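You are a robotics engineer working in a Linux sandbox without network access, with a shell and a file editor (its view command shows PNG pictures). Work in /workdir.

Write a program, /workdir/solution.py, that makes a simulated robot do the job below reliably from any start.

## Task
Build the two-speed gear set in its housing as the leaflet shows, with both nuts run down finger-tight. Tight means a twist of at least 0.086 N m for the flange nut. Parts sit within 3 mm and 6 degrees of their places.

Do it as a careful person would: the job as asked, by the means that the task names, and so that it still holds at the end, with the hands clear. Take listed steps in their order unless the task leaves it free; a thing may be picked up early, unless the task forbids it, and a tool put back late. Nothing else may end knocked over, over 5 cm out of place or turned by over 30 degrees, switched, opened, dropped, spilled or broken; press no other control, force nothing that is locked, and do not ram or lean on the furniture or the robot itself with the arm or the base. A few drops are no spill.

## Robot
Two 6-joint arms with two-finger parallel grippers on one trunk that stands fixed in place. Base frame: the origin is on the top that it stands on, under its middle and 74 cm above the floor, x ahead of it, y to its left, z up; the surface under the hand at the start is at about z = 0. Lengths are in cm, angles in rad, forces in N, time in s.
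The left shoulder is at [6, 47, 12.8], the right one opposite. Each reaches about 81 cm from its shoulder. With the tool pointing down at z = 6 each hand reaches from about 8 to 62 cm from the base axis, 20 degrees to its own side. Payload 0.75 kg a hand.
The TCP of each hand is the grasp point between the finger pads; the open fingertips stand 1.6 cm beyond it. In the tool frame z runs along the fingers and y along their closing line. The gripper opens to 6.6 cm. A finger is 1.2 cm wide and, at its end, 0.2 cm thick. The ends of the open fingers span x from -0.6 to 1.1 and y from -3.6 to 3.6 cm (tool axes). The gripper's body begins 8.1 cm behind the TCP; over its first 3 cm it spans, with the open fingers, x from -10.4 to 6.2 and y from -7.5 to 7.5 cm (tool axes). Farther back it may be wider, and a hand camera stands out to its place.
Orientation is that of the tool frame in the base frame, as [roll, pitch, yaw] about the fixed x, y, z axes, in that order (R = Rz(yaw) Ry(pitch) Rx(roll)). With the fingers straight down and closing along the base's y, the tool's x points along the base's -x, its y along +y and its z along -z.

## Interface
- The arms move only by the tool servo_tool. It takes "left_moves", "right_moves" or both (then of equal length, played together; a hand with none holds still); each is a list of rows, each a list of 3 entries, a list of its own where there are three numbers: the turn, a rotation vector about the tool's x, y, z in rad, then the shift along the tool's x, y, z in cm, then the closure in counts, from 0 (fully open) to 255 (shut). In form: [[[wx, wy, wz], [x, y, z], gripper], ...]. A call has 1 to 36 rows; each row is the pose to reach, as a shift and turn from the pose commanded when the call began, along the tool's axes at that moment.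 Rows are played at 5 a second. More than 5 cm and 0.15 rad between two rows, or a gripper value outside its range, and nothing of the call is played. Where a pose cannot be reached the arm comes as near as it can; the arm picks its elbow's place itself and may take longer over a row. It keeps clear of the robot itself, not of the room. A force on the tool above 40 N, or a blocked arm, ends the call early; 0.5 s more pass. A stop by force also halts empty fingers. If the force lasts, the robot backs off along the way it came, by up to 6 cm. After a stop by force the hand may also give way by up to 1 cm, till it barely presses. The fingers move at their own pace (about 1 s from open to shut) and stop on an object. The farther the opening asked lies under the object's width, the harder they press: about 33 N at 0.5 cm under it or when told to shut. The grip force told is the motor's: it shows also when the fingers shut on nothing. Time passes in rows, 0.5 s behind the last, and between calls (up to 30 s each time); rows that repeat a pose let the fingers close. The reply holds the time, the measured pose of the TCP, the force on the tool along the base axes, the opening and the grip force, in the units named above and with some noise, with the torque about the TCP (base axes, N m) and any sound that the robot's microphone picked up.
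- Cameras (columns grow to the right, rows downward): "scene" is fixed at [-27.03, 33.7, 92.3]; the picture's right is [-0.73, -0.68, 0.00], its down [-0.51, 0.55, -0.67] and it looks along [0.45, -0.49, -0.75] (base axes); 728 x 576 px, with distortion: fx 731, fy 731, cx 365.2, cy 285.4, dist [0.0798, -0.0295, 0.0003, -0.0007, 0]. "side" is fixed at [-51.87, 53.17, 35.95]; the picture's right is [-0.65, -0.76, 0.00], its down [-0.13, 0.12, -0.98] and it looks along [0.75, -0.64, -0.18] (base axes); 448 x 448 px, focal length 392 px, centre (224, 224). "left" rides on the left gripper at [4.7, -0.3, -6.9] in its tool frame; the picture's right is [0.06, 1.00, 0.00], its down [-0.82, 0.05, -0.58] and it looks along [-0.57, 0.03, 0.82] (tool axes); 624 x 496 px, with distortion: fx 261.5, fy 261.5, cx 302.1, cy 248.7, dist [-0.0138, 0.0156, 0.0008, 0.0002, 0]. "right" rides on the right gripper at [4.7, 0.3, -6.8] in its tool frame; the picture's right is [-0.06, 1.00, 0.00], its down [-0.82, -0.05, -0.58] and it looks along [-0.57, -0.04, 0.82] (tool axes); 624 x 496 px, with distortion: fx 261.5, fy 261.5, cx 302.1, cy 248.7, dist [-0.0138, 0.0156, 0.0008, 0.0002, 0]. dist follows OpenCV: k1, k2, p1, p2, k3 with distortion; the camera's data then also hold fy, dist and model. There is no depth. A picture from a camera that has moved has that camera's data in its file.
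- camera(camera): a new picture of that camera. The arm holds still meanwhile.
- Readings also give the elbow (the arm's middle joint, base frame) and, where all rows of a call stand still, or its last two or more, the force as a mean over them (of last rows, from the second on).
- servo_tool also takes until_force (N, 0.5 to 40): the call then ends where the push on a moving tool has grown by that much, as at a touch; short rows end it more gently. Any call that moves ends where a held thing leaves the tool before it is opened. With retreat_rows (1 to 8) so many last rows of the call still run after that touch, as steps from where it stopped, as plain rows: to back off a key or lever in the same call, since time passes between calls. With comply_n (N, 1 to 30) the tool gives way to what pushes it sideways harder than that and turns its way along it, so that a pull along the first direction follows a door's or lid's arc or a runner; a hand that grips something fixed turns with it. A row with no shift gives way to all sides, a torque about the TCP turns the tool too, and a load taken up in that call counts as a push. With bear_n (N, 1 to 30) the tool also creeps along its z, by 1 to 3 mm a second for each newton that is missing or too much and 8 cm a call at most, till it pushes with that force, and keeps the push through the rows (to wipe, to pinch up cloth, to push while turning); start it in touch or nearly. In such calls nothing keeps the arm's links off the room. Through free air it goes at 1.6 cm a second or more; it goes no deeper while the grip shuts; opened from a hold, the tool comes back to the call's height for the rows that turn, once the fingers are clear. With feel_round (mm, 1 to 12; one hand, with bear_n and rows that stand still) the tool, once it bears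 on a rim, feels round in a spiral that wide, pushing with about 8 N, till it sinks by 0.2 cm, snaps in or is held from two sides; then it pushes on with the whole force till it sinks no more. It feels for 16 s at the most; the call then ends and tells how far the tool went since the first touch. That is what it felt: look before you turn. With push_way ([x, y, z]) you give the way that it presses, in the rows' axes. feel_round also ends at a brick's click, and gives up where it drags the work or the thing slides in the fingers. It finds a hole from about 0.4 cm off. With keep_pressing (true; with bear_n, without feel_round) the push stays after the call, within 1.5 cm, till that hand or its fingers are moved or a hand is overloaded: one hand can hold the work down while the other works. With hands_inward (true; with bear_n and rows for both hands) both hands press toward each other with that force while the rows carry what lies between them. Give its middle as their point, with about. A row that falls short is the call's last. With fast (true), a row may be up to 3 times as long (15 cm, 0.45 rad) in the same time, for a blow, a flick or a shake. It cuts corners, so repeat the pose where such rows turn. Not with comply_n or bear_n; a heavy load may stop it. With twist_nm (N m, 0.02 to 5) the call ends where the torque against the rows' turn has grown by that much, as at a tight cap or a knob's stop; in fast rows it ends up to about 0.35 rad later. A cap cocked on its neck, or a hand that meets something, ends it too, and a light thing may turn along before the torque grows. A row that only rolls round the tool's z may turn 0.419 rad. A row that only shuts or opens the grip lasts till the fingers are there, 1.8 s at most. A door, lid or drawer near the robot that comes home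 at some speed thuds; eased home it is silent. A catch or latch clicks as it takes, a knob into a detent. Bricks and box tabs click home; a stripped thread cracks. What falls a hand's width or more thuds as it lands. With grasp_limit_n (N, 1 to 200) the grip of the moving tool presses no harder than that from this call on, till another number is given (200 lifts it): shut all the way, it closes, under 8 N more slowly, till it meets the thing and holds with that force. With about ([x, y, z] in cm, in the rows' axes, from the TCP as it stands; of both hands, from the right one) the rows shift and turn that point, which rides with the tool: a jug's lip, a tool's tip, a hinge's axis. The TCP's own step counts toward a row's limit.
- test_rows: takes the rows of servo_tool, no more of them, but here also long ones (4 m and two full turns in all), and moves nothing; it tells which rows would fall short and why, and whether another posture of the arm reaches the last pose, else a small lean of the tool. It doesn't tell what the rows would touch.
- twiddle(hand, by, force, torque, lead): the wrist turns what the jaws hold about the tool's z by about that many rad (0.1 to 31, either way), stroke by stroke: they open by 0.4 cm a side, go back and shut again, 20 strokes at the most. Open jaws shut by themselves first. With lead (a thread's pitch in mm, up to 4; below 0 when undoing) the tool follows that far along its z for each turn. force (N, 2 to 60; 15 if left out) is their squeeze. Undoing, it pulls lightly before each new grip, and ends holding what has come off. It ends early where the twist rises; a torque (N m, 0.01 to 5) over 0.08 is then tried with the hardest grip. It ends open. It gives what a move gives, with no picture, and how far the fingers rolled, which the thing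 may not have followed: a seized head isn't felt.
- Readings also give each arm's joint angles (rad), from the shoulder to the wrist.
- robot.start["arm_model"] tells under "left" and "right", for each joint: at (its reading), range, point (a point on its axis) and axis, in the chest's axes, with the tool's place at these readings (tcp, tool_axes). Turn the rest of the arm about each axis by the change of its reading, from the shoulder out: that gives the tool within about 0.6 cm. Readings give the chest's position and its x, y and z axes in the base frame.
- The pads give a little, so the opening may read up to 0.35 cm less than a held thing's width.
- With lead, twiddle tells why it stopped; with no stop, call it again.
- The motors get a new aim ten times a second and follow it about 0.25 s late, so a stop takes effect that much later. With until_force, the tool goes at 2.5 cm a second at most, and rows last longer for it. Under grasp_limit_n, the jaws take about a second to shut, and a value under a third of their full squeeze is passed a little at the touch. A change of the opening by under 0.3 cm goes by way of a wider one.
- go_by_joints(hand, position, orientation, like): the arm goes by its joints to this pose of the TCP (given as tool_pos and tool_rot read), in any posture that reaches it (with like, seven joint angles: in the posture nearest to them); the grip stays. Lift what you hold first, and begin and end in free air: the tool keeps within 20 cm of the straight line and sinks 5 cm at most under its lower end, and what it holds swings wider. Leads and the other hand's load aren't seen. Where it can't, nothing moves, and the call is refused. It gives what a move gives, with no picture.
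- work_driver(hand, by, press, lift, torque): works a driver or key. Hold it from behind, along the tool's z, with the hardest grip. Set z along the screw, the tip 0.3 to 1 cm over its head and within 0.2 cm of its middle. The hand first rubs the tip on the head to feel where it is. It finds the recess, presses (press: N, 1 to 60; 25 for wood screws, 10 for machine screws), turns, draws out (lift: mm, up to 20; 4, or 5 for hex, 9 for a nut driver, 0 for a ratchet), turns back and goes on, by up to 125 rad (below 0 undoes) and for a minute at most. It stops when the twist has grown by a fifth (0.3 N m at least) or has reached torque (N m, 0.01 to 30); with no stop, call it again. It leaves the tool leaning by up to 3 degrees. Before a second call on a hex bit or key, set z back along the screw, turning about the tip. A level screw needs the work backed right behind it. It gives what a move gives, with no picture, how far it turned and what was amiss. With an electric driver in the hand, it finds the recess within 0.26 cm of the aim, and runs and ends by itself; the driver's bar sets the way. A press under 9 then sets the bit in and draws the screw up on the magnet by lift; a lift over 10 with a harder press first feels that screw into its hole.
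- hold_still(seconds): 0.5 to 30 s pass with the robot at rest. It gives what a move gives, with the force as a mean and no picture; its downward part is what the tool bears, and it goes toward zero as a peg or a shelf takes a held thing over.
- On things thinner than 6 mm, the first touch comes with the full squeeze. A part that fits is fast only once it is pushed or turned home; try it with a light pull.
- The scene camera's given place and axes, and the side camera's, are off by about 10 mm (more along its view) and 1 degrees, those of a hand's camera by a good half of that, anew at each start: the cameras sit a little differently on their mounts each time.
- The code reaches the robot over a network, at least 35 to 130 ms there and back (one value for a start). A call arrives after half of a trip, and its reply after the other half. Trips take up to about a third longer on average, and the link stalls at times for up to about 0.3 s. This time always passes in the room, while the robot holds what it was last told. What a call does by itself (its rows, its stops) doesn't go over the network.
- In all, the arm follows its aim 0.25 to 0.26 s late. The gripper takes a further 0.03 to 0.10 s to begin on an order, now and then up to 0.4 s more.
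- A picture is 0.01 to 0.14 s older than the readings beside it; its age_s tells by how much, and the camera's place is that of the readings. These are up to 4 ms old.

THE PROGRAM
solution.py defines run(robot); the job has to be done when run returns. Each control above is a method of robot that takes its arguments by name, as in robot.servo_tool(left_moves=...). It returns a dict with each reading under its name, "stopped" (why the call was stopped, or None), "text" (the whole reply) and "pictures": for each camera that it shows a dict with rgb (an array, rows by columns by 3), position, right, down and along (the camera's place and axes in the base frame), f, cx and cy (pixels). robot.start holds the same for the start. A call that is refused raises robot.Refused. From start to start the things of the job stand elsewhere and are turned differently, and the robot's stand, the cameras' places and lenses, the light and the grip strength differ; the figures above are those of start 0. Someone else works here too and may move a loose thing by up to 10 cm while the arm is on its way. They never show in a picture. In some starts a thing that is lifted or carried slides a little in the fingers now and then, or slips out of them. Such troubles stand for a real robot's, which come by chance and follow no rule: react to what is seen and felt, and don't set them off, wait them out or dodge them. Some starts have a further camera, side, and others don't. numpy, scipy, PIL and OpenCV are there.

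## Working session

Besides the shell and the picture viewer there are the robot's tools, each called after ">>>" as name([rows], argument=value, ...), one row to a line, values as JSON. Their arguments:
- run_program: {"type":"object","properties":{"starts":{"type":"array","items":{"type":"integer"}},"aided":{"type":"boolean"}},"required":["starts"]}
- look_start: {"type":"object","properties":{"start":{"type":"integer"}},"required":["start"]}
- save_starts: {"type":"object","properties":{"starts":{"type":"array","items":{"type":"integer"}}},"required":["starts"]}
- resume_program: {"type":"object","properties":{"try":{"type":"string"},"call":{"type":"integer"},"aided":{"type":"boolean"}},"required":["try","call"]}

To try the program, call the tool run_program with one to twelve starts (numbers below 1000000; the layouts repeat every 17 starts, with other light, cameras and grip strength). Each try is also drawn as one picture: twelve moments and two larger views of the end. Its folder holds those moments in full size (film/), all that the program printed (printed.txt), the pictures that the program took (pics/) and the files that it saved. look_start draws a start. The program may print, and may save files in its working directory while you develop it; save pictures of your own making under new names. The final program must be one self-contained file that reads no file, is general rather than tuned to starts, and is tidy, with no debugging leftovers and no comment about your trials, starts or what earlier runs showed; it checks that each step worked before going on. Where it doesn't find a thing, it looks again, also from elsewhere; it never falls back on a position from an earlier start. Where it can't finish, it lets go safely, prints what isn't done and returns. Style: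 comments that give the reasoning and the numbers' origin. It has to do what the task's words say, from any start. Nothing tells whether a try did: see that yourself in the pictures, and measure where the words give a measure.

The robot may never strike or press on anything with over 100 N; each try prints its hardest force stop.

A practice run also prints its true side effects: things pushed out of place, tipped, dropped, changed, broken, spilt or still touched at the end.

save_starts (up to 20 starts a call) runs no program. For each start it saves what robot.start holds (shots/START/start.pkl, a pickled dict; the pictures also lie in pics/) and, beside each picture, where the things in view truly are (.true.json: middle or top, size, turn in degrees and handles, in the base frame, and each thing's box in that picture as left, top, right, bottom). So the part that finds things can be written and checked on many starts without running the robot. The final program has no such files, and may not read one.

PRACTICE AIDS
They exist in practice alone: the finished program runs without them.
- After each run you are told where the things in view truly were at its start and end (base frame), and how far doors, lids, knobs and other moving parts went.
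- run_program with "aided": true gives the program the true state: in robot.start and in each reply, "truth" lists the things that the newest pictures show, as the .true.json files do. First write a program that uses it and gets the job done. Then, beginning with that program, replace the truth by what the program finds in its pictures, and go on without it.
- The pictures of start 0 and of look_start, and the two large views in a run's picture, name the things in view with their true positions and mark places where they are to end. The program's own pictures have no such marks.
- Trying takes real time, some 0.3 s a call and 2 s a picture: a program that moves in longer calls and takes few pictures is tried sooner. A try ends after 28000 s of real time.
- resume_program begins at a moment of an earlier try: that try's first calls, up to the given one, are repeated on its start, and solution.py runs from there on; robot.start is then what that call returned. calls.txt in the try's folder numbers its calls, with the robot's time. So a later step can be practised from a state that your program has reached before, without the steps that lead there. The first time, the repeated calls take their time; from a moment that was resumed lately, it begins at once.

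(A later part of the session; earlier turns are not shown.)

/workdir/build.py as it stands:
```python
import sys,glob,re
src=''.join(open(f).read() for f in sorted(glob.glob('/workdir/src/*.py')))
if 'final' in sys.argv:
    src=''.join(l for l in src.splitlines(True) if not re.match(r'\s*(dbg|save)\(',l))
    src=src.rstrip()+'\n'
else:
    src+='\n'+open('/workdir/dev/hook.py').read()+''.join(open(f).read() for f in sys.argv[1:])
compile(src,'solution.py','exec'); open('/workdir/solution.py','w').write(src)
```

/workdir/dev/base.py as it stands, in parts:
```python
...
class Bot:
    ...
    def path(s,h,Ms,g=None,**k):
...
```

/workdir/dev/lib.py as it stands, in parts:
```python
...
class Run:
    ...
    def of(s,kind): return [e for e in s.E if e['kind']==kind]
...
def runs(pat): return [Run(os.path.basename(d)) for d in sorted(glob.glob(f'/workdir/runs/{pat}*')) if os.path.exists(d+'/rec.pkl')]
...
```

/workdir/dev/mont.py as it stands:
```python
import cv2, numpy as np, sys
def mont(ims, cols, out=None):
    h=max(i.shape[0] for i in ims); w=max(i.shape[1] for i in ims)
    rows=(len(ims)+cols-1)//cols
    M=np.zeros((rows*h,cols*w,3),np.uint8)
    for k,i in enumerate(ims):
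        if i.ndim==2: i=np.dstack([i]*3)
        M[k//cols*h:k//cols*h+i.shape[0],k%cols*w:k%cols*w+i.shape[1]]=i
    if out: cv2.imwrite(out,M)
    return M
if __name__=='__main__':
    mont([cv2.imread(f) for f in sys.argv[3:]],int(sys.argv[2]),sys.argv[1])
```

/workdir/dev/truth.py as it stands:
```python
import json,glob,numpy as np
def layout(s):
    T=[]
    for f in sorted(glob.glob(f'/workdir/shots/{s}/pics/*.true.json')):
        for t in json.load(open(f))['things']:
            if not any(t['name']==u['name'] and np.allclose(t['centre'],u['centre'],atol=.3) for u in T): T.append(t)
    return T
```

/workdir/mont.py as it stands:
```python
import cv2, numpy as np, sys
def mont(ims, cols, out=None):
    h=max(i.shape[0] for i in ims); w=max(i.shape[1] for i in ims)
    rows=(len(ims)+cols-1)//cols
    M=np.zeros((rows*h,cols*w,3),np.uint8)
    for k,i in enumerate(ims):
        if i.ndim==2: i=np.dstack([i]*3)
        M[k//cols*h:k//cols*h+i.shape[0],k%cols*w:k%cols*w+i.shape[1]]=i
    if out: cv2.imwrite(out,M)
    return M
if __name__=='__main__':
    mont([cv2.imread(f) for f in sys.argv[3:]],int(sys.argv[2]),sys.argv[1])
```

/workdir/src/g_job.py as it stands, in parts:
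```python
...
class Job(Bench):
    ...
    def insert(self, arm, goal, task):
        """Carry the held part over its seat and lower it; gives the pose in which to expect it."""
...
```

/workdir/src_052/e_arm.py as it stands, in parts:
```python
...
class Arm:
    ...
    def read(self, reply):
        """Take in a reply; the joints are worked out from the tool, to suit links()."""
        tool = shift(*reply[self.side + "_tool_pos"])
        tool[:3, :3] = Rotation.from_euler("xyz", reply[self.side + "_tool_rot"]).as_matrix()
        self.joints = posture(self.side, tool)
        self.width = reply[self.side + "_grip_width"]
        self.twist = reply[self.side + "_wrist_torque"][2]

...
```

>>> run_program(starts=[510014,152,164,170,142,144,163,175,177,179,182,183], aided=true)

```text
start 510014: the program ran to its end; ended at 859 s after 533 calls; force stops 0; side effects: none; picture: runs/055_start510014/film.png
truly, at the start (base frame, cm): ball bearing middle [41.9, 29.7, 0.5], turned 125.0 degrees; ball bearing middle [47.6, 23.5, 0.5], turned 155.0 degrees; ball bearing middle [6.8, 11.5, 0.5], turned -169.0 degrees; ball bearing middle [23.7, 22.5, 0.5], turned 164.0 degrees; input shaft middle [41.0, 17.5, 5.0], turned -25.0 degrees; output shaft middle [41.0, 12.5, 5.0], turned -12.0 degrees; small drive gear middle [19.6, 4.2, 0.7], turned -109.0 degrees; large driven gear middle [16.2, -29.0, 0.7], turned -53.0 degrees; large drive gear middle [21.1, -4.0, 0.7], turned 47.0 degrees; small driven gear middle [11.2, 20.6, 0.7], turned -121.0 degrees; spacer sleeve middle [44.3, -16.4, 1.0], turned 118.0 degrees; grooved shift collar middle [28.6, -41.3, 1.0], turned -12.0 degrees; shift fork middle [45.5, -25.8, 1.2], turned -27.0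 degrees; shift rail middle [41.0, 7.5, 3.8], turned 92.0 degrees; bearing plate middle [57.0, -40.2, 0.5], turned 5.0 degrees; flange nut middle [34.6, 9.6, 0.5], turned -89.0 degrees
truly, at the end (base frame, cm): ball bearing middle [31.0, -12.1, 2.4], turned 125.0 degrees; ball bearing middle [31.0, -12.1, 9.5], turned 156.0 degrees; ball bearing middle [31.0, -8.0, 9.5], turned -95.0 degrees; ball bearing middle [31.0, -7.9, 2.4], turned -63.0 degrees; input shaft middle [31.0, -8.0, 6.1], turned -29.0 degrees; output shaft middle [31.0, -12.1, 6.1], turned -27.0 degrees; small drive gear middle [31.0, -8.0, 4.2], turned -150.0 degrees; large driven gear middle [31.0, -12.1, 4.2], turned -40.0 degrees; large drive gear middle [31.0, -8.0, 7.6], turned -29.0 degrees; small driven gear middle [31.0, -12.1, 7.6], turned -46.0 degrees; spacer sleeve middle [31.0, -8.0, 5.9], turned 133.0 degrees; grooved shift collar middle [31.0, -12.1, 5.9], turned 49.0 degrees; shift fork middle [29.2, -13.8, 6.7], turned -134.0 degrees; shift rail middle [27.6, -15.5, 6.8], turned 57.0 degrees; bearing plate middle [29.9, -10.1, 9.0], turned -90.0 degrees; flange nut middle [31.0, -2.2, 10.0], turned -27.0 degrees
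calls 533 sim 858.6 real 1503 cpu 84

start 152: the program ran to its end; ended at 871 s after 522 calls; force stops 0; side effects: none; picture: runs/055_start152/film.png
truly, at the start (base frame, cm): ball bearing middle [29.1, 33.0, 0.5], turned 121.0 degrees; ball bearing middle [19.5, 0.5, 0.5], turned -11.0 degrees; ball bearing middle [18.3, 31.8, 0.5], turned -62.0 degrees; ball bearing middle [7.9, 7.7, 0.5], turned -69.0 degrees; input shaft middle [41.0, 27.5, 5.0], turned -25.0 degrees; output shaft middle [41.0, 22.5, 5.0], turned -12.0 degrees; small drive gear middle [23.2, 21.8, 0.7], turned 67.0 degrees; large driven gear middle [35.1, -41.1, 0.7], turned 54.0 degrees; large drive gear middle [19.6, -28.9, 0.7], turned -109.0 degrees; small driven gear middle [48.2, 9.1, 0.7], turned -90.0 degrees; spacer sleeve middle [44.3, 3.6, 1.0], turned -30.0 degrees; grooved shift collar middle [57.3, -27.5, 1.0], turned 107.0 degrees; shift fork middle [28.8, -27.7, 1.2], turned 21.0 degrees; shift rail middle [41.0, 17.5, 3.8], turned 92.0 degrees; bearing plate middle [44.6, -18.6, 0.5], turned -73.0 degrees; flange nut middle [20.3, 12.7, 0.5], turned 12.0 degrees
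truly, at the end (base frame, cm): ball bearing middle [31.0, -2.0, 2.4], turned 86.0 degrees; ball bearing middle [31.0, 2.1, 2.4], turned 74.0 degrees; ball bearing middle [31.0, 2.1, 9.5], turned -108.0 degrees; ball bearing middle [31.0, -2.0, 9.5], turned 139.0 degrees; input shaft middle [31.1, 2.1, 6.1], turned -28.0 degrees; output shaft middle [31.0, -2.0, 6.1], turned -75.0 degrees; small drive gear middle [31.1, 2.1, 4.2], turned -32.0 degrees; large driven gear middle [31.0, -2.0, 4.2], turned 119.0 degrees; large drive gear middle [31.0, 2.1, 7.6], turned -89.0 degrees; small driven gear middle [31.0, -2.0, 7.6], turned 11.0 degrees; spacer sleeve middle [31.1, 2.1, 5.9], turned -50.0 degrees; grooved shift collar middle [31.0, -2.0, 5.9], turned -117.0 degrees; shift fork middle [29.2, -3.8, 6.8], turned -134.0 degrees; shift rail middle [27.6, -5.5, 6.8], turned 93.0 degrees; bearing plate middle [29.9, 0.1, 9.0], turned -90.0 degrees; flange nut middle [31.0, -7.8, 10.0], turned 97.0 degrees
calls 522 sim 870.5 real 1566 cpu 73

start 164: the program ran to its end; ended at 838 s after 507 calls; force stops 0; side effects: none; picture: runs/055_start164/film.png
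truly, at the start (base frame, cm): ball bearing middle [29.4, 23.8, 0.5], turned -164.0 degrees; ball bearing middle [19.6, 22.0, 0.5], turned -163.0 degrees; ball bearing middle [12.7, 6.1, 0.5], turned -67.0 degrees; ball bearing middle [41.9, 0.0, 0.5], turned -100.0 degrees; input shaft middle [41.0, 27.5, 5.0], turned -25.0 degrees; output shaft middle [41.0, 22.5, 5.0], turned -12.0 degrees; small drive gear middle [49.0, 19.5, 0.7], turned -120.0 degrees; large driven gear middle [22.4, -20.2, 0.7], turned -176.0 degrees; large drive gear middle [32.8, -23.9, 0.7], turned -52.0 degrees; small driven gear middle [50.6, 4.8, 0.7], turned 58.0 degrees; spacer sleeve middle [20.7, 12.1, 1.0], turned -59.0 degrees; grooved shift collar middle [43.1, -7.5, 1.0], turned -113.0 degrees; shift fork middle [23.6, -33.6, 1.2], turned -23.0 degrees; shift rail middle [41.0, 17.5, 3.8], turned 92.0 degrees; bearing plate middle [43.2, -26.4, 0.5], turned -92.0 degrees; flange nut middle [19.9, 7.0, 0.5], turned -170.0 degrees
truly, at the end (base frame, cm): ball bearing middle [31.0, 2.1, 2.4], turned -27.0 degrees; ball bearing middle [31.0, 2.1, 9.5], turned -131.0 degrees; ball bearing middle [31.0, -2.1, 2.4], turned -97.0 degrees; ball bearing middle [31.0, -2.1, 9.5], turned -143.0 degrees; input shaft middle [31.0, 2.1, 6.1], turned -17.0 degrees; output shaft middle [31.0, -2.1, 6.1], turned -72.0 degrees; small drive gear middle [31.1, 2.1, 4.2], turned -138.0 degrees; large driven gear middle [31.0, -2.1, 4.2], turned -128.0 degrees; large drive gear middle [31.1, 2.1, 7.6], turned -17.0 degrees; small driven gear middle [31.0, -2.1, 7.6], turned 25.0 degrees; spacer sleeve middle [31.1, 2.1, 5.9], turned -178.0 degrees; grooved shift collar middle [31.0, -2.0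, 5.9], turned -67.0 degrees; shift fork middle [29.2, -3.8, 6.7], turned -134.0 degrees; shift rail middle [27.6, -5.5, 6.8], turned 106.0 degrees; bearing plate middle [29.9, 0.0, 9.0], turned -90.0 degrees; flange nut middle [31.0, -7.8, 10.0], turned -20.0 degrees
calls 507 sim 837.6 real 1554 cpu 76

start 170: the program ran to its end; ended at 814 s after 493 calls; force stops 0; side effects: none; picture: runs/055_start170/film.png
truly, at the start (base frame, cm): ball bearing middle [33.7, 12.5, 0.5], turned 6.0 degrees; ball bearing middle [39.9, -5.4, 0.5], turned 167.0 degrees; ball bearing middle [46.2, -4.6, 0.5], turned -174.0 degrees; ball bearing middle [14.3, -2.3, 0.5], turned 70.0 degrees; input shaft middle [41.0, 17.5, 5.0], turned -25.0 degrees; output shaft middle [41.0, 12.5, 5.0], turned -12.0 degrees; small drive gear middle [46.6, 27.0, 0.7], turned -127.0 degrees; large driven gear middle [16.5, -15.4, 0.7], turned -79.0 degrees; large drive gear middle [19.9, -40.3, 0.7], turned 95.0 degrees; small driven gear middle [46.3, 7.4, 0.7], turned -62.0 degrees; spacer sleeve middle [33.0, -42.8, 1.0], turned 106.0 degrees; grooved shift collar middle [46.2, -16.4, 1.0], turned -137.0 degrees; shift fork middle [6.8, -18.4, 1.2], turned -87.0 degrees; shift rail middle [41.0, 7.5, 3.8], turned 92.0 degrees; bearing plate middle [42.7, -39.6, 0.5], turned -90.0 degrees; flange nut middle [21.3, -27.6, 0.5], turned 98.0 degrees
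truly, at the end (base frame, cm): ball bearing middle [31.0, -12.0, 9.5], turned 8.0 degrees; ball bearing middle [31.0, -12.0, 2.4], turned -134.0 degrees; ball bearing middle [31.0, -7.9, 9.5], turned -175.0 degrees; ball bearing middle [31.0, -7.9, 2.4], turned 84.0 degrees; input shaft middle [31.0, -7.9, 6.1], turned -29.0 degrees; output shaft middle [31.0, -12.0, 6.1], turned -42.0 degrees; small drive gear middle [31.0, -7.9, 4.2], turned 89.0 degrees; large driven gear middle [31.0, -12.0, 4.2], turned -40.0 degrees; large drive gear middle [31.0, -7.9, 7.6], turned 150.0 degrees; small driven gear middle [31.0, -12.0, 7.6], turned 15.0 degrees; grooved shift collar middle [31.0, -12.0, 5.9], turned -122.0 degrees; shift fork middle [29.2, -13.8, 6.7], turned -134.0 degrees; shift rail middle [27.6, -15.5, 6.8], turned 76.0 degrees; bearing plate middle [29.9, -9.9, 9.0], turned -90.0 degrees; flange nut middle [31.0, -2.2, 10.0], turned -78.0 degrees; flange nut middle [31.0, -17.8, 10.0], turned -144.0 degrees
calls 493 sim 813.8 real 1462 cpu 78

start 142: the program ran to its end; ended at 896 s after 525 calls; force stops 0; side effects: none; picture: runs/055_start142/film.png
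truly, at the start (base frame, cm): ball bearing middle [31.1, 15.7, 0.5], turned 142.0 degrees; ball bearing middle [22.0, -2.1, 0.5], turned 37.0 degrees; ball bearing middle [12.2, 18.7, 0.5], turned 13.0 degrees; ball bearing middle [46.6, 21.4, 0.5], turned 136.0 degrees; input shaft middle [41.0, 17.5, 5.0], turned -25.0 degrees; output shaft middle [41.0, 12.5, 5.0], turned -12.0 degrees; small drive gear middle [18.0, 26.1, 0.7], turned 154.0 degrees; large driven gear middle [28.1, -28.4, 0.7], turned 163.0 degrees; large drive gear middle [21.1, -16.0, 0.7], turned 119.0 degrees; small driven gear middle [26.9, 7.2, 0.7], turned -54.0 degrees; spacer sleeve middle [42.5, -12.6, 1.0], turned -127.0 degrees; grooved shift collar middle [48.7, -17.3, 1.0], turned -81.0 degrees; shift fork middle [12.3, -26.6, 1.2], turned -59.0 degrees; shift rail middle [41.0, 7.5, 3.8], turned 92.0 degrees; bearing plate middle [30.3, -44.3, 0.5], turned -98.0 degrees; flange nut middle [13.0, 10.3, 0.5], turned -125.0 degrees
truly, at the end (base frame, cm): ball bearing middle [31.0, -12.1, 2.4], turned 98.0 degrees; ball bearing middle [31.0, -8.0, 2.4], turned -53.0 degrees; ball bearing middle [31.0, -8.0, 9.5], turned 67.0 degrees; ball bearing middle [31.0, -12.1, 9.5], turned 167.0 degrees; input shaft middle [31.0, -8.0, 6.1], turned -28.0 degrees; output shaft middle [31.0, -12.1, 6.1], turned -42.0 degrees; small drive gear middle [31.0, -7.9, 4.2], turned -88.0 degrees; large driven gear middle [31.0, -12.0, 4.2], turned -161.0 degrees; large drive gear middle [31.0, -7.9, 7.6], turned -148.0 degrees; small driven gear middle [31.0, -12.1, 7.6], turned -47.0 degrees; grooved shift collar middle [31.0, -12.0, 5.9], turned -67.0 degrees; shift fork middle [29.2, -13.8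, 6.7], turned -135.0 degrees; shift rail middle [27.6, -15.5, 6.8], turned 57.0 degrees; bearing plate middle [29.9, -10.1, 9.0], turned -90.0 degrees; flange nut middle [31.0, -17.8, 10.0], turned -103.0 degrees; flange nut middle [31.0, -2.2, 10.0], turned 104.0 degrees
calls 525 sim 895.8 real 1637 cpu 142

start 144: the program ran to its end; ended at 945 s after 588 calls; force stops 0; side effects: none; picture: runs/055_start144/film.png
truly, at the start (base frame, cm): ball bearing middle [26.2, 18.0, 0.5], turned 5.0 degrees; ball bearing middle [25.4, 6.5, 0.5], turned -168.0 degrees; ball bearing middle [50.5, 23.9, 0.5], turned -180.0 degrees; ball bearing middle [44.9, -4.7, 0.5], turned -1.0 degrees; input shaft middle [41.0, 17.5, 5.0], turned -25.0 degrees; output shaft middle [41.0, 12.5, 5.0], turned -12.0 degrees; small drive gear middle [19.9, 21.1, 0.7], turned -76.0 degrees; large driven gear middle [44.7, -18.8, 0.7], turned -98.0 degrees; large drive gear middle [24.9, -37.1, 0.7], turned 158.0 degrees; small driven gear middle [25.9, 25.2, 0.7], turned -80.0 degrees; spacer sleeve middle [18.1, -28.5, 1.0], turned 142.0 degrees; grooved shift collar middle [36.9, -49.7, 1.0], turned -78.0 degrees; shift fork middle [19.7, -47.3, 1.2], turned 83.0 degrees; shift rail middle [41.0, 7.5, 3.8], turned 92.0 degrees; bearing plate middle [40.2, -35.4, 0.5], turned -100.0 degrees; flange nut middle [52.1, 1.4, 0.5], turned -73.0 degrees
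truly, at the end (base frame, cm): ball bearing middle [31.0, -7.9, 9.5], turned 34.0 degrees; ball bearing middle [31.0, -7.9, 2.4], turned -169.0 degrees; ball bearing middle [31.0, -12.0, 9.5], turned 92.0 degrees; ball bearing middle [31.0, -12.1, 2.4], turned -31.0 degrees; input shaft middle [31.0, -7.9, 6.1], turned -30.0 degrees; output shaft middle [31.0, -12.0, 6.1], turned -20.0 degrees; small drive gear middle [31.0, -7.9, 4.2], turned 150.0 degrees; large driven gear middle [31.0, -12.0, 4.2], turned -60.0 degrees; large drive gear middle [31.0, -7.9, 7.6], turned -150.0 degrees; small driven gear middle [31.0, -12.0, 7.6], turned -135.0 degrees; grooved shift collar middle [31.0, -12.0, 5.9], turned -3.0 degrees; shift fork middle [29.2, -13.8, 6.7], turned -135.0 degrees; shift rail middle [27.6, -15.4, 6.8], turned 76.0 degrees; bearing plate middle [29.9, -10.0, 9.0], turned -90.0 degrees; flange nut middle [31.0, -17.8, 10.0], turned -22.0 degrees; flange nut middle [31.0, -2.2, 10.0], turned 48.0 degrees
calls 588 sim 944.5 real 1669 cpu 104

start 163: the program ran to its end; ended at 835 s after 508 calls; force stops 0; side effects: none; picture: runs/055_start163/film.png
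truly, at the start (base frame, cm): ball bearing middle [45.9, 34.3, 0.5], turned 166.0 degrees; ball bearing middle [46.2, 18.4, 0.5], turned -14.0 degrees; ball bearing middle [14.5, 23.0, 0.5], turned 92.0 degrees; ball bearing middle [13.6, 12.8, 0.5], turned -59.0 degrees; input shaft middle [41.0, 27.5, 5.0], turned -25.0 degrees; output shaft middle [41.0, 22.5, 5.0], turned -12.0 degrees; small drive gear middle [46.2, 9.5, 0.7], turned 36.0 degrees; large driven gear middle [33.4, -34.6, 0.7], turned -42.0 degrees; large drive gear middle [29.3, -19.5, 0.7], turned -86.0 degrees; small driven gear middle [28.5, 30.0, 0.7], turned 121.0 degrees; spacer sleeve middle [19.4, -33.8, 1.0], turned 2.0 degrees; grooved shift collar middle [14.4, -17.4, 1.0], turned 83.0 degrees; shift fork middle [52.6, -23.2, 1.2], turned 86.0 degrees; shift rail middle [41.0, 17.5, 3.8], turned 92.0 degrees; bearing plate middle [42.2, -19.0, 0.5], turned 74.0 degrees; flange nut middle [41.5, 0.1, 0.5], turned 112.0 degrees
truly, at the end (base frame, cm): ball bearing middle [31.0, 2.1, 9.5], turned 62.0 degrees; ball bearing middle [31.0, -2.1, 9.5], turned -90.0 degrees; ball bearing middle [31.0, -2.1, 2.4], turned 74.0 degrees; ball bearing middle [31.0, 2.1, 2.4], turned 91.0 degrees; input shaft middle [31.0, 2.0, 6.1], turned -16.0 degrees; output shaft middle [31.0, -2.0, 6.1], turned -73.0 degrees; small drive gear middle [31.0, 2.0, 4.2], turned 44.0 degrees; large driven gear middle [31.0, -2.1, 4.2], turned -10.0 degrees; large drive gear middle [31.0, 2.1, 7.6], turned -17.0 degrees; small driven gear middle [30.9, -2.0, 7.6], turned 54.0 degrees; spacer sleeve middle [31.0, 2.0, 5.9], turned 1.0 degrees; grooved shift collar middle [31.0, -2.0, 5.9], turned 54.0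 degrees; shift fork middle [29.2, -3.8, 6.7], turned -134.0 degrees; shift rail middle [27.6, -5.4, 6.8], turned 101.0 degrees; bearing plate middle [29.8, 0.0, 9.0], turned -90.0 degrees; flange nut middle [31.0, 7.8, 10.0], turned -136.0 degrees
calls 508 sim 835.0 real 1504 cpu 70

start 175: the program ran to its end; ended at 870 s after 541 calls; force stops 0; side effects: none; picture: runs/055_start175/film.png
truly, at the start (base frame, cm): ball bearing middle [17.1, 8.7, 0.5], turned -171.0 degrees; ball bearing middle [13.1, 26.2, 0.5], turned 141.0 degrees; ball bearing middle [14.1, 16.4, 0.5], turned 95.0 degrees; ball bearing middle [42.3, 7.3, 0.5], turned -108.0 degrees; input shaft middle [41.0, 27.5, 5.0], turned -25.0 degrees; output shaft middle [41.0, 22.5, 5.0], turned -12.0 degrees; small drive gear middle [35.0, 33.7, 0.7], turned 50.0 degrees; large driven gear middle [12.8, -6.6, 0.7], turned 169.0 degrees; large drive gear middle [31.2, -18.7, 0.7], turned -22.0 degrees; small driven gear middle [44.4, -2.9, 0.7], turned -111.0 degrees; spacer sleeve middle [39.0, -0.8, 1.0], turned -157.0 degrees; grooved shift collar middle [29.4, -29.0, 1.0], turned 88.0 degrees; shift fork middle [20.5, -35.1, 1.2], turned 36.0 degrees; shift rail middle [41.0, 17.5, 3.8], turned 92.0 degrees; bearing plate middle [54.6, -24.9, 0.5], turned 121.0 degrees; flange nut middle [44.8, -10.1, 0.5], turned -4.0 degrees
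truly, at the end (base frame, cm): ball bearing middle [31.0, 2.1, 9.5], turned -140.0 degrees; ball bearing middle [31.0, -2.1, 2.4], turned 111.0 degrees; ball bearing middle [31.0, 2.0, 2.4], turned -114.0 degrees; ball bearing middle [31.0, -2.1, 9.5], turned -154.0 degrees; input shaft middle [31.0, 2.0, 6.1], turned -16.0 degrees; output shaft middle [31.0, -2.1, 6.1], turned -62.0 degrees; small drive gear middle [31.0, 2.0, 4.2], turned -16.0 degrees; large driven gear middle [31.0, -2.0, 4.2], turned 170.0 degrees; large drive gear middle [31.0, 2.0, 7.6], turned 43.0 degrees; small driven gear middle [31.0, -2.1, 7.6], turned -95.0 degrees; spacer sleeve middle [31.0, 2.0, 5.9], turned 113.0 degrees; grooved shift collar middle [31.0, -2.0, 5.9], turned 131.0 degrees; shift fork middle [29.2, -3.8, 6.7], turned -134.0 degrees; bearing plate middle [29.8, 0.0, 9.0], turned -90.0 degrees; flange nut middle [31.0, -7.8, 10.0], turned 93.0 degrees; flange nut middle [31.0, 7.8, 10.0], turned -141.0 degrees
calls 541 sim 869.5 real 1604 cpu 75

start 177: the program ran to its end; ended at 863 s after 507 calls; force stops 0; side effects: none; picture: runs/055_start177/film.png
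truly, at the start (base frame, cm): ball bearing middle [26.0, 15.0, 0.5], turned -74.0 degrees; ball bearing middle [44.8, 18.5, 0.5], turned -147.0 degrees; ball bearing middle [31.3, 27.6, 0.5], turned -101.0 degrees; ball bearing middle [38.6, 31.7, 0.5], turned -153.0 degrees; input shaft middle [36.0, 22.5, 5.0], turned -25.0 degrees; output shaft middle [36.0, 17.5, 5.0], turned -12.0 degrees; small drive gear middle [10.8, 4.3, 0.7], turned -115.0 degrees; large driven gear middle [27.2, -32.3, 0.7], turned 53.0 degrees; large drive gear middle [43.0, -16.1, 0.7], turned 17.0 degrees; small driven gear middle [39.1, -6.8, 0.7], turned 132.0 degrees; spacer sleeve middle [36.4, -17.5, 1.0], turned 159.0 degrees; grooved shift collar middle [11.1, -22.5, 1.0], turned -130.0 degrees; shift fork middle [9.3, -8.7, 1.2], turned 105.0 degrees; shift rail middle [36.0, 12.5, 3.8], turned 92.0 degrees; bearing plate middle [38.8, -33.5, 0.5], turned 101.0 degrees; flange nut middle [29.6, 21.0, 0.5], turned 71.0 degrees
truly, at the end (base frame, cm): ball bearing middle [26.0, -7.1, 9.5], turned -75.0 degrees; ball bearing middle [26.0, -3.0, 9.5], turned 156.0 degrees; ball bearing middle [26.0, -7.1, 2.4], turned -130.0 degrees; ball bearing middle [26.0, -2.9, 2.4], turned -20.0 degrees; input shaft middle [26.0, -3.0, 6.1], turned -30.0 degrees; output shaft middle [26.0, -7.1, 6.1], turned -43.0 degrees; small drive gear middle [26.0, -3.0, 4.2], turned -88.0 degrees; large driven gear middle [26.0, -7.1, 4.2], turned 120.0 degrees; large drive gear middle [26.0, -3.0, 7.6], turned 29.0 degrees; small driven gear middle [26.0, -7.1, 7.6], turned -165.0 degrees; spacer sleeve middle [26.0, -3.0, 5.9], turned -140.0 degrees; grooved shift collar middle [26.0, -7.0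, 5.9], turned -128.0 degrees; shift fork middle [24.2, -8.8, 6.7], turned -135.0 degrees; shift rail middle [22.6, -10.5, 6.8], turned 105.0 degrees; bearing plate middle [24.8, -5.0, 9.0], turned -90.0 degrees; flange nut middle [26.0, 2.8, 10.0], turned 158.0 degrees
calls 507 sim 862.8 real 1570 cpu 102

start 179: the program ran to its end; ended at 817 s after 499 calls; force stops 0; side effects: none; picture: runs/055_start179/film.png
truly, at the start (base frame, cm): ball bearing middle [20.6, 27.8, 0.5], turned 86.0 degrees; ball bearing middle [48.5, 13.4, 0.5], turned -149.0 degrees; ball bearing middle [25.0, 18.6, 0.5], turned -126.0 degrees; ball bearing middle [14.6, 4.0, 0.5], turned -90.0 degrees; input shaft middle [41.0, 27.5, 5.0], turned -25.0 degrees; output shaft middle [41.0, 22.5, 5.0], turned -12.0 degrees; small drive gear middle [13.3, 18.9, 0.7], turned -159.0 degrees; large driven gear middle [33.3, -17.9, 0.7], turned -84.0 degrees; large drive gear middle [39.4, -27.0, 0.7], turned -165.0 degrees; small driven gear middle [46.7, 3.9, 0.7], turned -13.0 degrees; spacer sleeve middle [19.9, -2.0, 1.0], turned 150.0 degrees; grooved shift collar middle [40.7, -36.2, 1.0], turned -83.0 degrees; shift fork middle [11.8, -26.0, 1.2], turned 5.0 degrees; shift rail middle [41.0, 17.5, 3.8], turned 92.0 degrees; bearing plate middle [47.5, -11.9, 0.5], turned 90.0 degrees; flange nut middle [35.2, 32.7, 0.5], turned 43.0 degrees
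truly, at the end (base frame, cm): ball bearing middle [31.0, -2.1, 2.4], turned 27.0 degrees; ball bearing middle [31.0, 2.1, 9.5], turned -149.0 degrees; ball bearing middle [31.0, -2.0, 9.5], turned -96.0 degrees; ball bearing middle [31.0, 2.1, 2.4], turned -76.0 degrees; input shaft middle [31.0, 2.1, 6.1], turned -30.0 degrees; output shaft middle [31.0, -2.0, 6.1], turned -75.0 degrees; small drive gear middle [31.0, 2.1, 4.2], turned -150.0 degrees; large driven gear middle [31.0, -2.0, 4.2], turned -62.0 degrees; large drive gear middle [31.0, 2.1, 7.6], turned -90.0 degrees; small driven gear middle [31.0, -2.0, 7.6], turned -76.0 degrees; spacer sleeve middle [31.0, 2.2, 5.9], turned 166.0 degrees; grooved shift collar middle [31.0, -2.0, 5.9], turned -22.0 degrees; shift fork middle [29.2, -3.8, 6.7], turned -134.0 degrees; shift rail middle [27.6, -5.5, 6.8], turned 82.0 degrees; bearing plate middle [29.9, 0.0, 9.0], turned -90.0 degrees; flange nut middle [31.0, 7.8, 10.0], turned 170.0 degrees
calls 499 sim 816.8 real 1471 cpu 66

start 182: the program ran to its end; ended at 883 s after 527 calls; force stops 0; side effects: none; picture: runs/055_start182/film.png
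truly, at the start (base frame, cm): ball bearing middle [28.1, 24.2, 0.5], turned 76.0 degrees; ball bearing middle [19.8, 5.0, 0.5], turned -55.0 degrees; ball bearing middle [30.6, 40.1, 0.5], turned 118.0 degrees; ball bearing middle [22.2, 35.9, 0.5], turned -162.0 degrees; input shaft middle [41.0, 27.5, 5.0], turned -25.0 degrees; output shaft middle [41.0, 22.5, 5.0], turned -12.0 degrees; small drive gear middle [16.8, -6.9, 0.7], turned -10.0 degrees; large driven gear middle [3.5, -13.1, 0.7], turned -35.0 degrees; large drive gear middle [18.7, -34.4, 0.7], turned -175.0 degrees; small driven gear middle [42.2, -3.7, 0.7], turned 154.0 degrees; spacer sleeve middle [23.2, -14.9, 1.0], turned -115.0 degrees; grooved shift collar middle [36.3, -21.0, 1.0], turned -96.0 degrees; shift fork middle [35.6, -38.0, 1.2], turned 108.0 degrees; shift rail middle [41.0, 17.5, 3.8], turned 92.0 degrees; bearing plate middle [58.0, -32.2, 0.5], turned -152.0 degrees; flange nut middle [40.7, 8.5, 0.5], turned -37.0 degrees
truly, at the end (base frame, cm): ball bearing middle [31.0, 2.1, 9.5], turned 61.0 degrees; ball bearing middle [31.0, 2.1, 2.4], turned -52.0 degrees; ball bearing middle [31.0, -2.0, 2.4], turned -2.0 degrees; ball bearing middle [31.0, -2.0, 9.5], turned 154.0 degrees; input shaft middle [31.0, 2.1, 6.1], turned -16.0 degrees; output shaft middle [31.0, -2.0, 6.1], turned -74.0 degrees; small drive gear middle [31.0, 2.1, 4.2], turned -18.0 degrees; large driven gear middle [31.0, -2.0, 4.2], turned -29.0 degrees; large drive gear middle [31.0, 2.1, 7.6], turned -137.0 degrees; small driven gear middle [31.0, -2.1, 7.6], turned -127.0 degrees; spacer sleeve middle [31.0, 2.1, 5.9], turned -130.0 degrees; grooved shift collar middle [31.0, -2.0, 5.9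], turned -82.0 degrees; shift fork middle [29.2, -3.8, 6.7], turned -134.0 degrees; shift rail middle [27.6, -5.5, 6.8], turned 98.0 degrees; bearing plate middle [29.9, 0.0, 9.0], turned -90.0 degrees; flange nut middle [31.0, -7.8, 10.0], turned 39.0 degrees
calls 527 sim 882.8 real 1562 cpu 81

start 183: the program ran to its end; ended at 792 s after 481 calls; force stops 0; side effects: none; picture: runs/055_start183/film.png
truly, at the start (base frame, cm): ball bearing middle [47.7, 8.7, 0.5], turned -51.0 degrees; ball bearing middle [32.9, 46.5, 0.5], turned 144.0 degrees; ball bearing middle [19.4, 15.4, 0.5], turned -162.0 degrees; ball bearing middle [21.2, 22.8, 0.5], turned -36.0 degrees; input shaft middle [41.0, 32.5, 5.0], turned -25.0 degrees; output shaft middle [41.0, 27.5, 5.0], turned -12.0 degrees; small drive gear middle [29.3, 37.7, 0.7], turned -34.0 degrees; large driven gear middle [21.1, -2.0, 0.7], turned 99.0 degrees; large drive gear middle [29.0, -17.2, 0.7], turned 80.0 degrees; small driven gear middle [10.8, 15.3, 0.7], turned 133.0 degrees; spacer sleeve middle [41.8, 14.3, 1.0], turned 37.0 degrees; grooved shift collar middle [9.6, -21.3, 1.0], turned -19.0 degrees; shift fork middle [16.2, -22.7, 1.2], turned 101.0 degrees; shift rail middle [41.0, 22.5, 3.8], turned 92.0 degrees; bearing plate middle [42.0, -29.7, 0.5], turned -175.0 degrees; flange nut middle [44.8, -5.0, 0.5], turned -27.0 degrees
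truly, at the end (base frame, cm): ball bearing middle [31.0, 2.9, 9.5], turned 24.0 degrees; ball bearing middle [31.0, 7.1, 2.4], turned 173.0 degrees; ball bearing middle [31.0, 7.0, 9.5], turned -177.0 degrees; ball bearing middle [31.0, 2.9, 2.4], turned -51.0 degrees; input shaft middle [31.0, 7.0, 6.1], turned -30.0 degrees; output shaft middle [31.0, 2.9, 6.1], turned -74.0 degrees; small drive gear middle [31.0, 7.0, 4.2], turned -91.0 degrees; large driven gear middle [30.9, 2.9, 4.2], turned 180.0 degrees; large drive gear middle [31.0, 7.0, 7.6], turned 150.0 degrees; small driven gear middle [31.0, 2.9, 7.6], turned 74.0 degrees; spacer sleeve middle [31.0, 7.1, 5.9], turned -37.0 degrees; grooved shift collar middle [31.0, 2.9, 5.9], turned 27.0 degrees; shift fork middle [29.2, 1.2, 6.7], turned -134.0 degrees; shift rail middle [27.6, -0.5, 6.8], turned 101.0 degrees; bearing plate middle [29.8, 4.9, 9.0], turned -90.0 degrees; flange nut middle [31.0, -2.8, 10.0], turned 100.0 degrees
calls 481 sim 792.3 real 1448 cpu 76
```

```bash
cd /workdir; for r in runs/055*; do echo "== $r $(awk '/STATE 9/{f=1} /STATE 10/{f=0} f&&/wiggle/{n++} END{print "railwiggles",n+0}' $r/dbg.txt)"; grep -E "DROP shift|TROUBLE|  high|GIVEUP|EXC|GONE" $r/dbg.txt | sed 's/  */ /g' | cut -c1-150; done; python - <<'EOF'
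import sys; sys.path.insert(0,'dev')
exec(open('dev/lib.py').read())
for R in runs('055'):
    C=[e for e in R.of('call') if e['reply'].get('truth')]
    rail=[(e['call'],t['centre'],t['tilt']) for e in C for t in e['reply']['truth'] if 'rail' in t['name']][-1]
    nuts={round(t['centre'][1]/3):(t['centre'],t['tilt']) for e in C for t in e['reply']['truth'] if 'nut' in t['name'] and 9.5<t['centre'][2]<10.6}
    print(R.name,rail,list(nuts.values()))
EOF
```

```text
== runs/055_start142 railwiggles 0
[132 232s] TROUBLE the left arm was stopped on its way ['small drive gear [21.9, 32.4] z[0.0, 1.4] tilt0 yaw156.0']
[251 401s] DROP shift rail 0 6.474
[255 405s] high 0.829 0.527
[301 470s] TROUBLE the right arm was stopped on its way ['bearing plate [30.5, -26.0] z[-0.1, 4.0] tilt10 yaw-126.0']
[336 584s] TROUBLE the ball bearing is not in the fingers ['ball bearing [31.0, -12.0] z[1.9, 2.9] tilt0 yaw98.0', 'ball bearing [31.0, -7.9] z[1.9, 2
== runs/055_start144 railwiggles 0
[261 418s] DROP shift rail 2 6.629
[266 423s] high 0.523 0.883
[266 423s] TROUBLE the shift rail is not on its seat ['shift rail [27.5, -15.2] z[5.5, 12.4] tilt1 yaw78.0']
[291 451s] high 0.86 0.583
[317 495s] TROUBLE the small driven gear is not in the fingers ['small driven gear [25.2, 25.1] z[0.0, 1.4] tilt0 yaw-79.0']
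[378 594s] TROUBLE the left arm was stopped on its way ['ball bearing [26.2, 18.0] z[0.0, 1.0] tilt0 yaw5.0', 'ball bearing [31.0, -7.9] z[1.9, 2.9] t
== runs/055_start152 railwiggles 0
[171 298s] TROUBLE the spacer sleeve is not in the fingers ['spacer sleeve [44.8, 3.9] z[0.0, 2.0] tilt0 yaw-35.0']
[258 424s] high 0.875 0.603
[346 565s] TROUBLE the left arm was stopped on its way ['ball bearing [31.0, -2.0] z[1.9, 2.9] tilt0 yaw86.0', 'ball bearing [31.0, 2.1] z[1.9, 2.9] t
== runs/055_start163 railwiggles 0
[193 314s] TROUBLE the right arm was stopped on its way ['grooved shift collar [13.6, -16.8] z[0.0, 2.0] tilt0 yaw84.0']
[248 397s] DROP shift rail 1 6.729
[253 402s] high 0.864 0.5
== runs/055_start164 railwiggles 0
[243 395s] high 0.857 0.492
== runs/055_start170 railwiggles 0
[236 389s] DROP shift rail 1 6.54
[241 395s] high 0.902 0.467
== runs/055_start175 railwiggles 9
[239 386s] DROP shift rail 1 6.739
[244 391s] high 0.55 0.717
[244 391s] TROUBLE the shift rail is not on its seat ['shift rail [27.7, -5.7] z[5.5, 12.4] tilt2 yaw92.0']
[302 496s] high 0.818 0.492
== runs/055_start177 railwiggles 0
[239 385s] DROP shift rail 0 6.704
[243 389s] high 0.902 0.491
[252 406s] TROUBLE the right arm was stopped on its way ['large drive gear [37.3, -25.5] z[1.0, 2.4] tilt180 yaw-35.0']
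== runs/055_start179 railwiggles 0
[245 398s] DROP shift rail 0 6.337
[249 402s] high 0.78 0.517
== runs/055_start182 railwiggles 0
[249 416s] DROP shift rail 1 6.56
[254 422s] high 0.511 0.871
[254 422s] TROUBLE the shift rail is not on its seat ['shift rail [27.7, -5.4] z[5.4, 12.2] tilt1 yaw98.0']
[278 455s] high 0.905 0.525
== runs/055_start183 railwiggles 0
[234 389s] DROP shift rail 1 6.537
[239 394s] high 0.81 0.418
== runs/055_start510014 railwiggles 1
[264 427s] high 0.875 0.446
055_start142 (525, [27.6, -15.5, 6.8], 0) [([31.0, -17.8, 10.0], 0)]
055_start144 (588, [27.6, -15.4, 6.8], 0) [([31.0, -17.8, 10.0], 0)]
055_start152 (522, [27.6, -5.5, 6.8], 0) [([31.0, -7.8, 10.0], 0)]
055_start163 (508, [27.6, -5.4, 6.8], 0) [([31.0, 7.8, 10.0], 0)]
055_start164 (507, [27.6, -5.5, 6.8], 0) [([31.0, -7.8, 10.0], 0)]
055_start170 (493, [27.6, -15.5, 6.8], 0) [([31.0, -2.2, 10.0], 0), ([31.0, -17.8, 10.0], 0)]
055_start175 (541, [27.6, -5.5, 6.8], 0) [([31.0, -7.8, 10.0], 0)]
055_start177 (507, [22.6, -10.5, 6.8], 0) [([26.0, 2.8, 10.0], 0)]
055_start179 (499, [27.6, -5.5, 6.8], 0) [([31.0, 7.8, 10.0], 0)]
055_start182 (527, [27.6, -5.5, 6.8], 0) [([31.0, -7.8, 10.0], 0)]
055_start183 (481, [27.6, -0.5, 6.8], 0) [([31.0, -2.8, 10.0], 0)]
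055_start510014 (533, [27.6, -15.5, 6.8], 0) [([31.0, -2.2, 10.0], 0)]
```

```bash
cd /workdir && grep -h -B1 "stopped on its way" runs/055*/dbg.txt | grep ">>" | cut -c1-130; W=150 ./lg 055_start175 | sed -n '/DROP shift rail/,/STATE 10/p' | grep -v "sight\|fly\|grasp off" | head -60
```

```text
[132 232s]    >> servo_tool ['heard: thud', 'stopped in row 10 (left hand): the held thing left the tool; the commanded pose is no
[301 470s]    >> servo_tool ['stopped in row 11 (right hand): the held thing left the tool; the commanded pose is now the measured
[378 594s]    >> servo_tool ['heard: thud', 'stopped in row 13 (left hand): the held thing left the tool; the commanded pose is no
[346 565s]    >> servo_tool ['stopped in row 5 (left hand): the held thing left the tool; the commanded pose is now the measured o
[193 314s]    >> servo_tool ['stopped in row 3 (right hand): the held thing left the tool; the commanded pose is now the measured 
[252 406s]    >> servo_tool ['heard: thud', 'stopped in row 13 (right hand): the held thing left the tool; the commanded pose is n
[239 386s] DROP shift rail 1 6.739
[244 391s] high 0.55 0.717
[244 391s] seated 0.717 60 [1.0 -0.8 21.0 -18.7 21.8 1573.2] ERR [2.5 1.3 -0.0] tilt2 yaw0
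[244 391s] TRUTH ['shift rail [27.7, -5.7] z[5.5, 12.4] tilt2 yaw92.0']
[244 391s] TROUBLE the shift rail is not on its seat ['shift rail [27.7, -5.7] z[5.5, 12.4] tilt2 yaw92.0']
[245 391s] seated 0.804 158 [1.6 2.7 -0.3 5.6 -22.9 64.1] ERR [3.8 -0.4 -0.3] tilt1 yaw-0
[245 391s] TRUTH ['shift fork [29.2, -4.0] z[5.5, 8.0] tilt1 yaw-131.0']
[245 391s] STEP shift rail right 0.375 pitch 0.0 place 59.758
[248 398s] examine [(0.84, 67, ([ 0.38, 0.13, 0.01, 0.01, -0.06, 0. ]))]
[250 400s] examine [(0.78, 60, ([ 0.03, 0.03, -0.03, -0. , -0. , -0.02]))]
[251 402s] gripped 0.67 [0.7 2.0 -0.1 5.4 -5.5 4.4]
[252 404s] bring 8.75 [0.3 0.1 1.0 1.6 -1.4 1.6] 0.67
[254 406s] held 0.918 49 [-2.9 -4.3 0.3 -55.1 43.7 0.1] 0.67 ERR [4.0 0.4 -1.7] tilt4 yaw0
[254 406s] held 0.918 49 [-2.9 -4.3 0.5 -53.8 42.7 0.2] 0.67 ERR [3.9 0.3 -1.4] tilt4 yaw0
[255 408s] bring 8.25 [0.7 -0.9 -1.6 -0.3 4.1 -1.4] 0.67
[256 408s] held 0.94 50 [-2.7 -4.3 -0.1 -58.1 45.0 0.1] 0.67 ERR [4.7 0.3 -1.6] tilt0 yaw0
[256 408s] held 0.94 50 [-2.7 -4.3 -0.2 -58.6 45.3 0.2] 0.67 ERR [4.8 0.3 -1.7] tilt0 yaw0
[257 411s] bring 8.25 [0.6 0.2 0.2 1.1 1.1 -3.3] 0.67
[259 412s] bring 7.4 [0.2 -0.5 -0.3 2.6 0.1 -2.0] 0.67
[260 414s] bring 6.518 [-0.1 -0.5 0.2 -0.1 1.2 -0.8] 0.67
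[261 416s] bring 5.689 [-0.3 -0.4 -0.1 2.5 -0.2 0.1] 0.67
[262 417s] bring 4.83 [1.0 2.4 5.3 13.2 -5.6 -0.6] 0.67
[263 423s] wiggle 4.865 [0.1 2.3 4.8 8.3 -4.2 -0.5] 0.67
[265 424s] bring 5.684 [-0.6 0.2 -0.5 -0.1 -0.9 -1.1] 0.67
[266 425s] bring 4.834 [-0.4 0.9 5.6 3.5 -2.8 0.5] 0.67
[267 431s] wiggle 4.892 [0.6 2.5 3.6 11.0 -5.3 -3.9] 0.67
[269 432s] bring 5.548 [-1.2 -1.5 -1.1 -5.7 3.1 1.5] 0.67
[270 434s] bring 4.698 [0.5 2.0 6.8 10.0 -5.7 1.6] 0.67
[271 439s] wiggle 4.878 [0.7 2.2 5.1 9.5 -6.5 0.6] 0.67
[273 441s] bring 5.67 [-0.4 0.1 0.6 1.6 -2.9 -0.8] 0.67
[274 442s] bring 4.82 [-0.1 0.5 6.0 4.8 -5.7 0.6] 0.67
[275 448s] wiggle 4.915 [0.9 2.2 4.7 10.6 -7.4 -1.6] 0.67
[277 449s] bring 5.658 [-0.2 0.6 -0.8 0.8 3.0 -0.4] 0.67
[278 450s] bring 4.808 [0.2 1.5 5.5 11.5 -2.3 -1.2] 0.67
[279 456s] wiggle 4.854 [0.7 2.5 5.2 11.4 -4.4 -3.3] 0.67
[281 457s] bring 5.669 [-1.5 0.5 1.1 -0.6 -0.6 2.6] 0.67
[282 459s] bring 4.819 [-1.0 1.0 5.4 6.6 -4.2 3.8] 0.67
[283 464s] wiggle 4.857 [0.6 2.2 5.0 8.4 -5.2 3.8] 0.67
[285 466s] bring 5.661 [0.4 0.1 1.2 1.8 -1.4 -2.4] 0.67
[286 467s] bring 4.811 [0.2 0.3 5.3 3.6 -2.4 -1.0] 0.67
[287 473s] wiggle 4.846 [0.0 1.0 5.0 9.5 -6.4 1.6] 0.67
[289 474s] bring 5.666 [-1.3 0.5 -0.0 -3.0 -0.5 2.4] 0.67
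[290 476s] bring 4.816 [-0.4 2.2 5.7 9.6 -6.8 3.5] 0.67
[291 481s] wiggle 4.889 [1.2 4.2 4.8 17.8 -10.8 5.1] 0.67
[293 483s] bring 5.658 [-0.9 0.5 -0.1 1.0 -1.2 1.4] 0.67
[294 484s] bring 4.808 [-0.9 1.0 5.7 5.0 -2.1 1.9] 0.67
[295 490s] wiggle 4.875 [-0.4 3.1 2.2 6.7 -5.1 -1.5] 0.67
[297 491s] bring 4.245 [-0.8 2.7 -0.4 5.3 -3.1 -0.1] 0.67
[298 493s] bring 3.352 [-0.8 2.5 0.8 5.7 -4.6 2.0] 0.67
[302 496s] high 0.818 0.492
[302 496s] seated 0.818 44 [-0.1 -0.3 -1.5 -20.0 -4.9 1572.8] ERR [3.8 -0.0 -1.5] tilt0 yaw0
[302 496s] TRUTH ['shift rail [27.6, -5.5] z[3.4, 10.2] tilt0 yaw94.0']
[302 496s] STATE 10
```

```bash
cd /workdir && python build.py final && cp solution.py /tmp/final_056.py && md5sum solution.py && wc -l solution.py && awk 'length>100' solution.py | wc -l && grep -nE "dbg|save\(|truth|open\(|pickle|_tb|TODO|trial|start [0-9]" solution.py; python - <<'EOF'
import ast,re,builtins,collections
src=open('solution.py').read(); t=ast.parse(src)
words=collections.Counter(re.findall(r'\w+',src))
defs=[n.name for n in ast.walk(t) if isinstance(n,(ast.FunctionDef,ast.ClassDef))]
print('unused',[d for d in defs if words[d]<2 and not d.startswith('__')])
stored={n.id for n in ast.walk(t) if isinstance(n,ast.Name) and isinstance(n.ctx,ast.Store)}|{a.arg for a in ast.walk(t) if isinstance(a,ast.arg)}|set(defs)|{(a.asname or a.name) for a in ast.walk(t) if isinstance(a,ast.alias)}|{h.name for h in ast.walk(t) if isinstance(h,ast.ExceptHandler)}
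print('undefined',{n.id for n in ast.walk(t) if isinstance(n,ast.Name)}-stored-set(dir(builtins)))
import solution
EOF
```

```text
16ab2d2b7fce809fe7c71ac8148476e6  solution.py
2350 solution.py
0
unused ['run']
undefined set()
```

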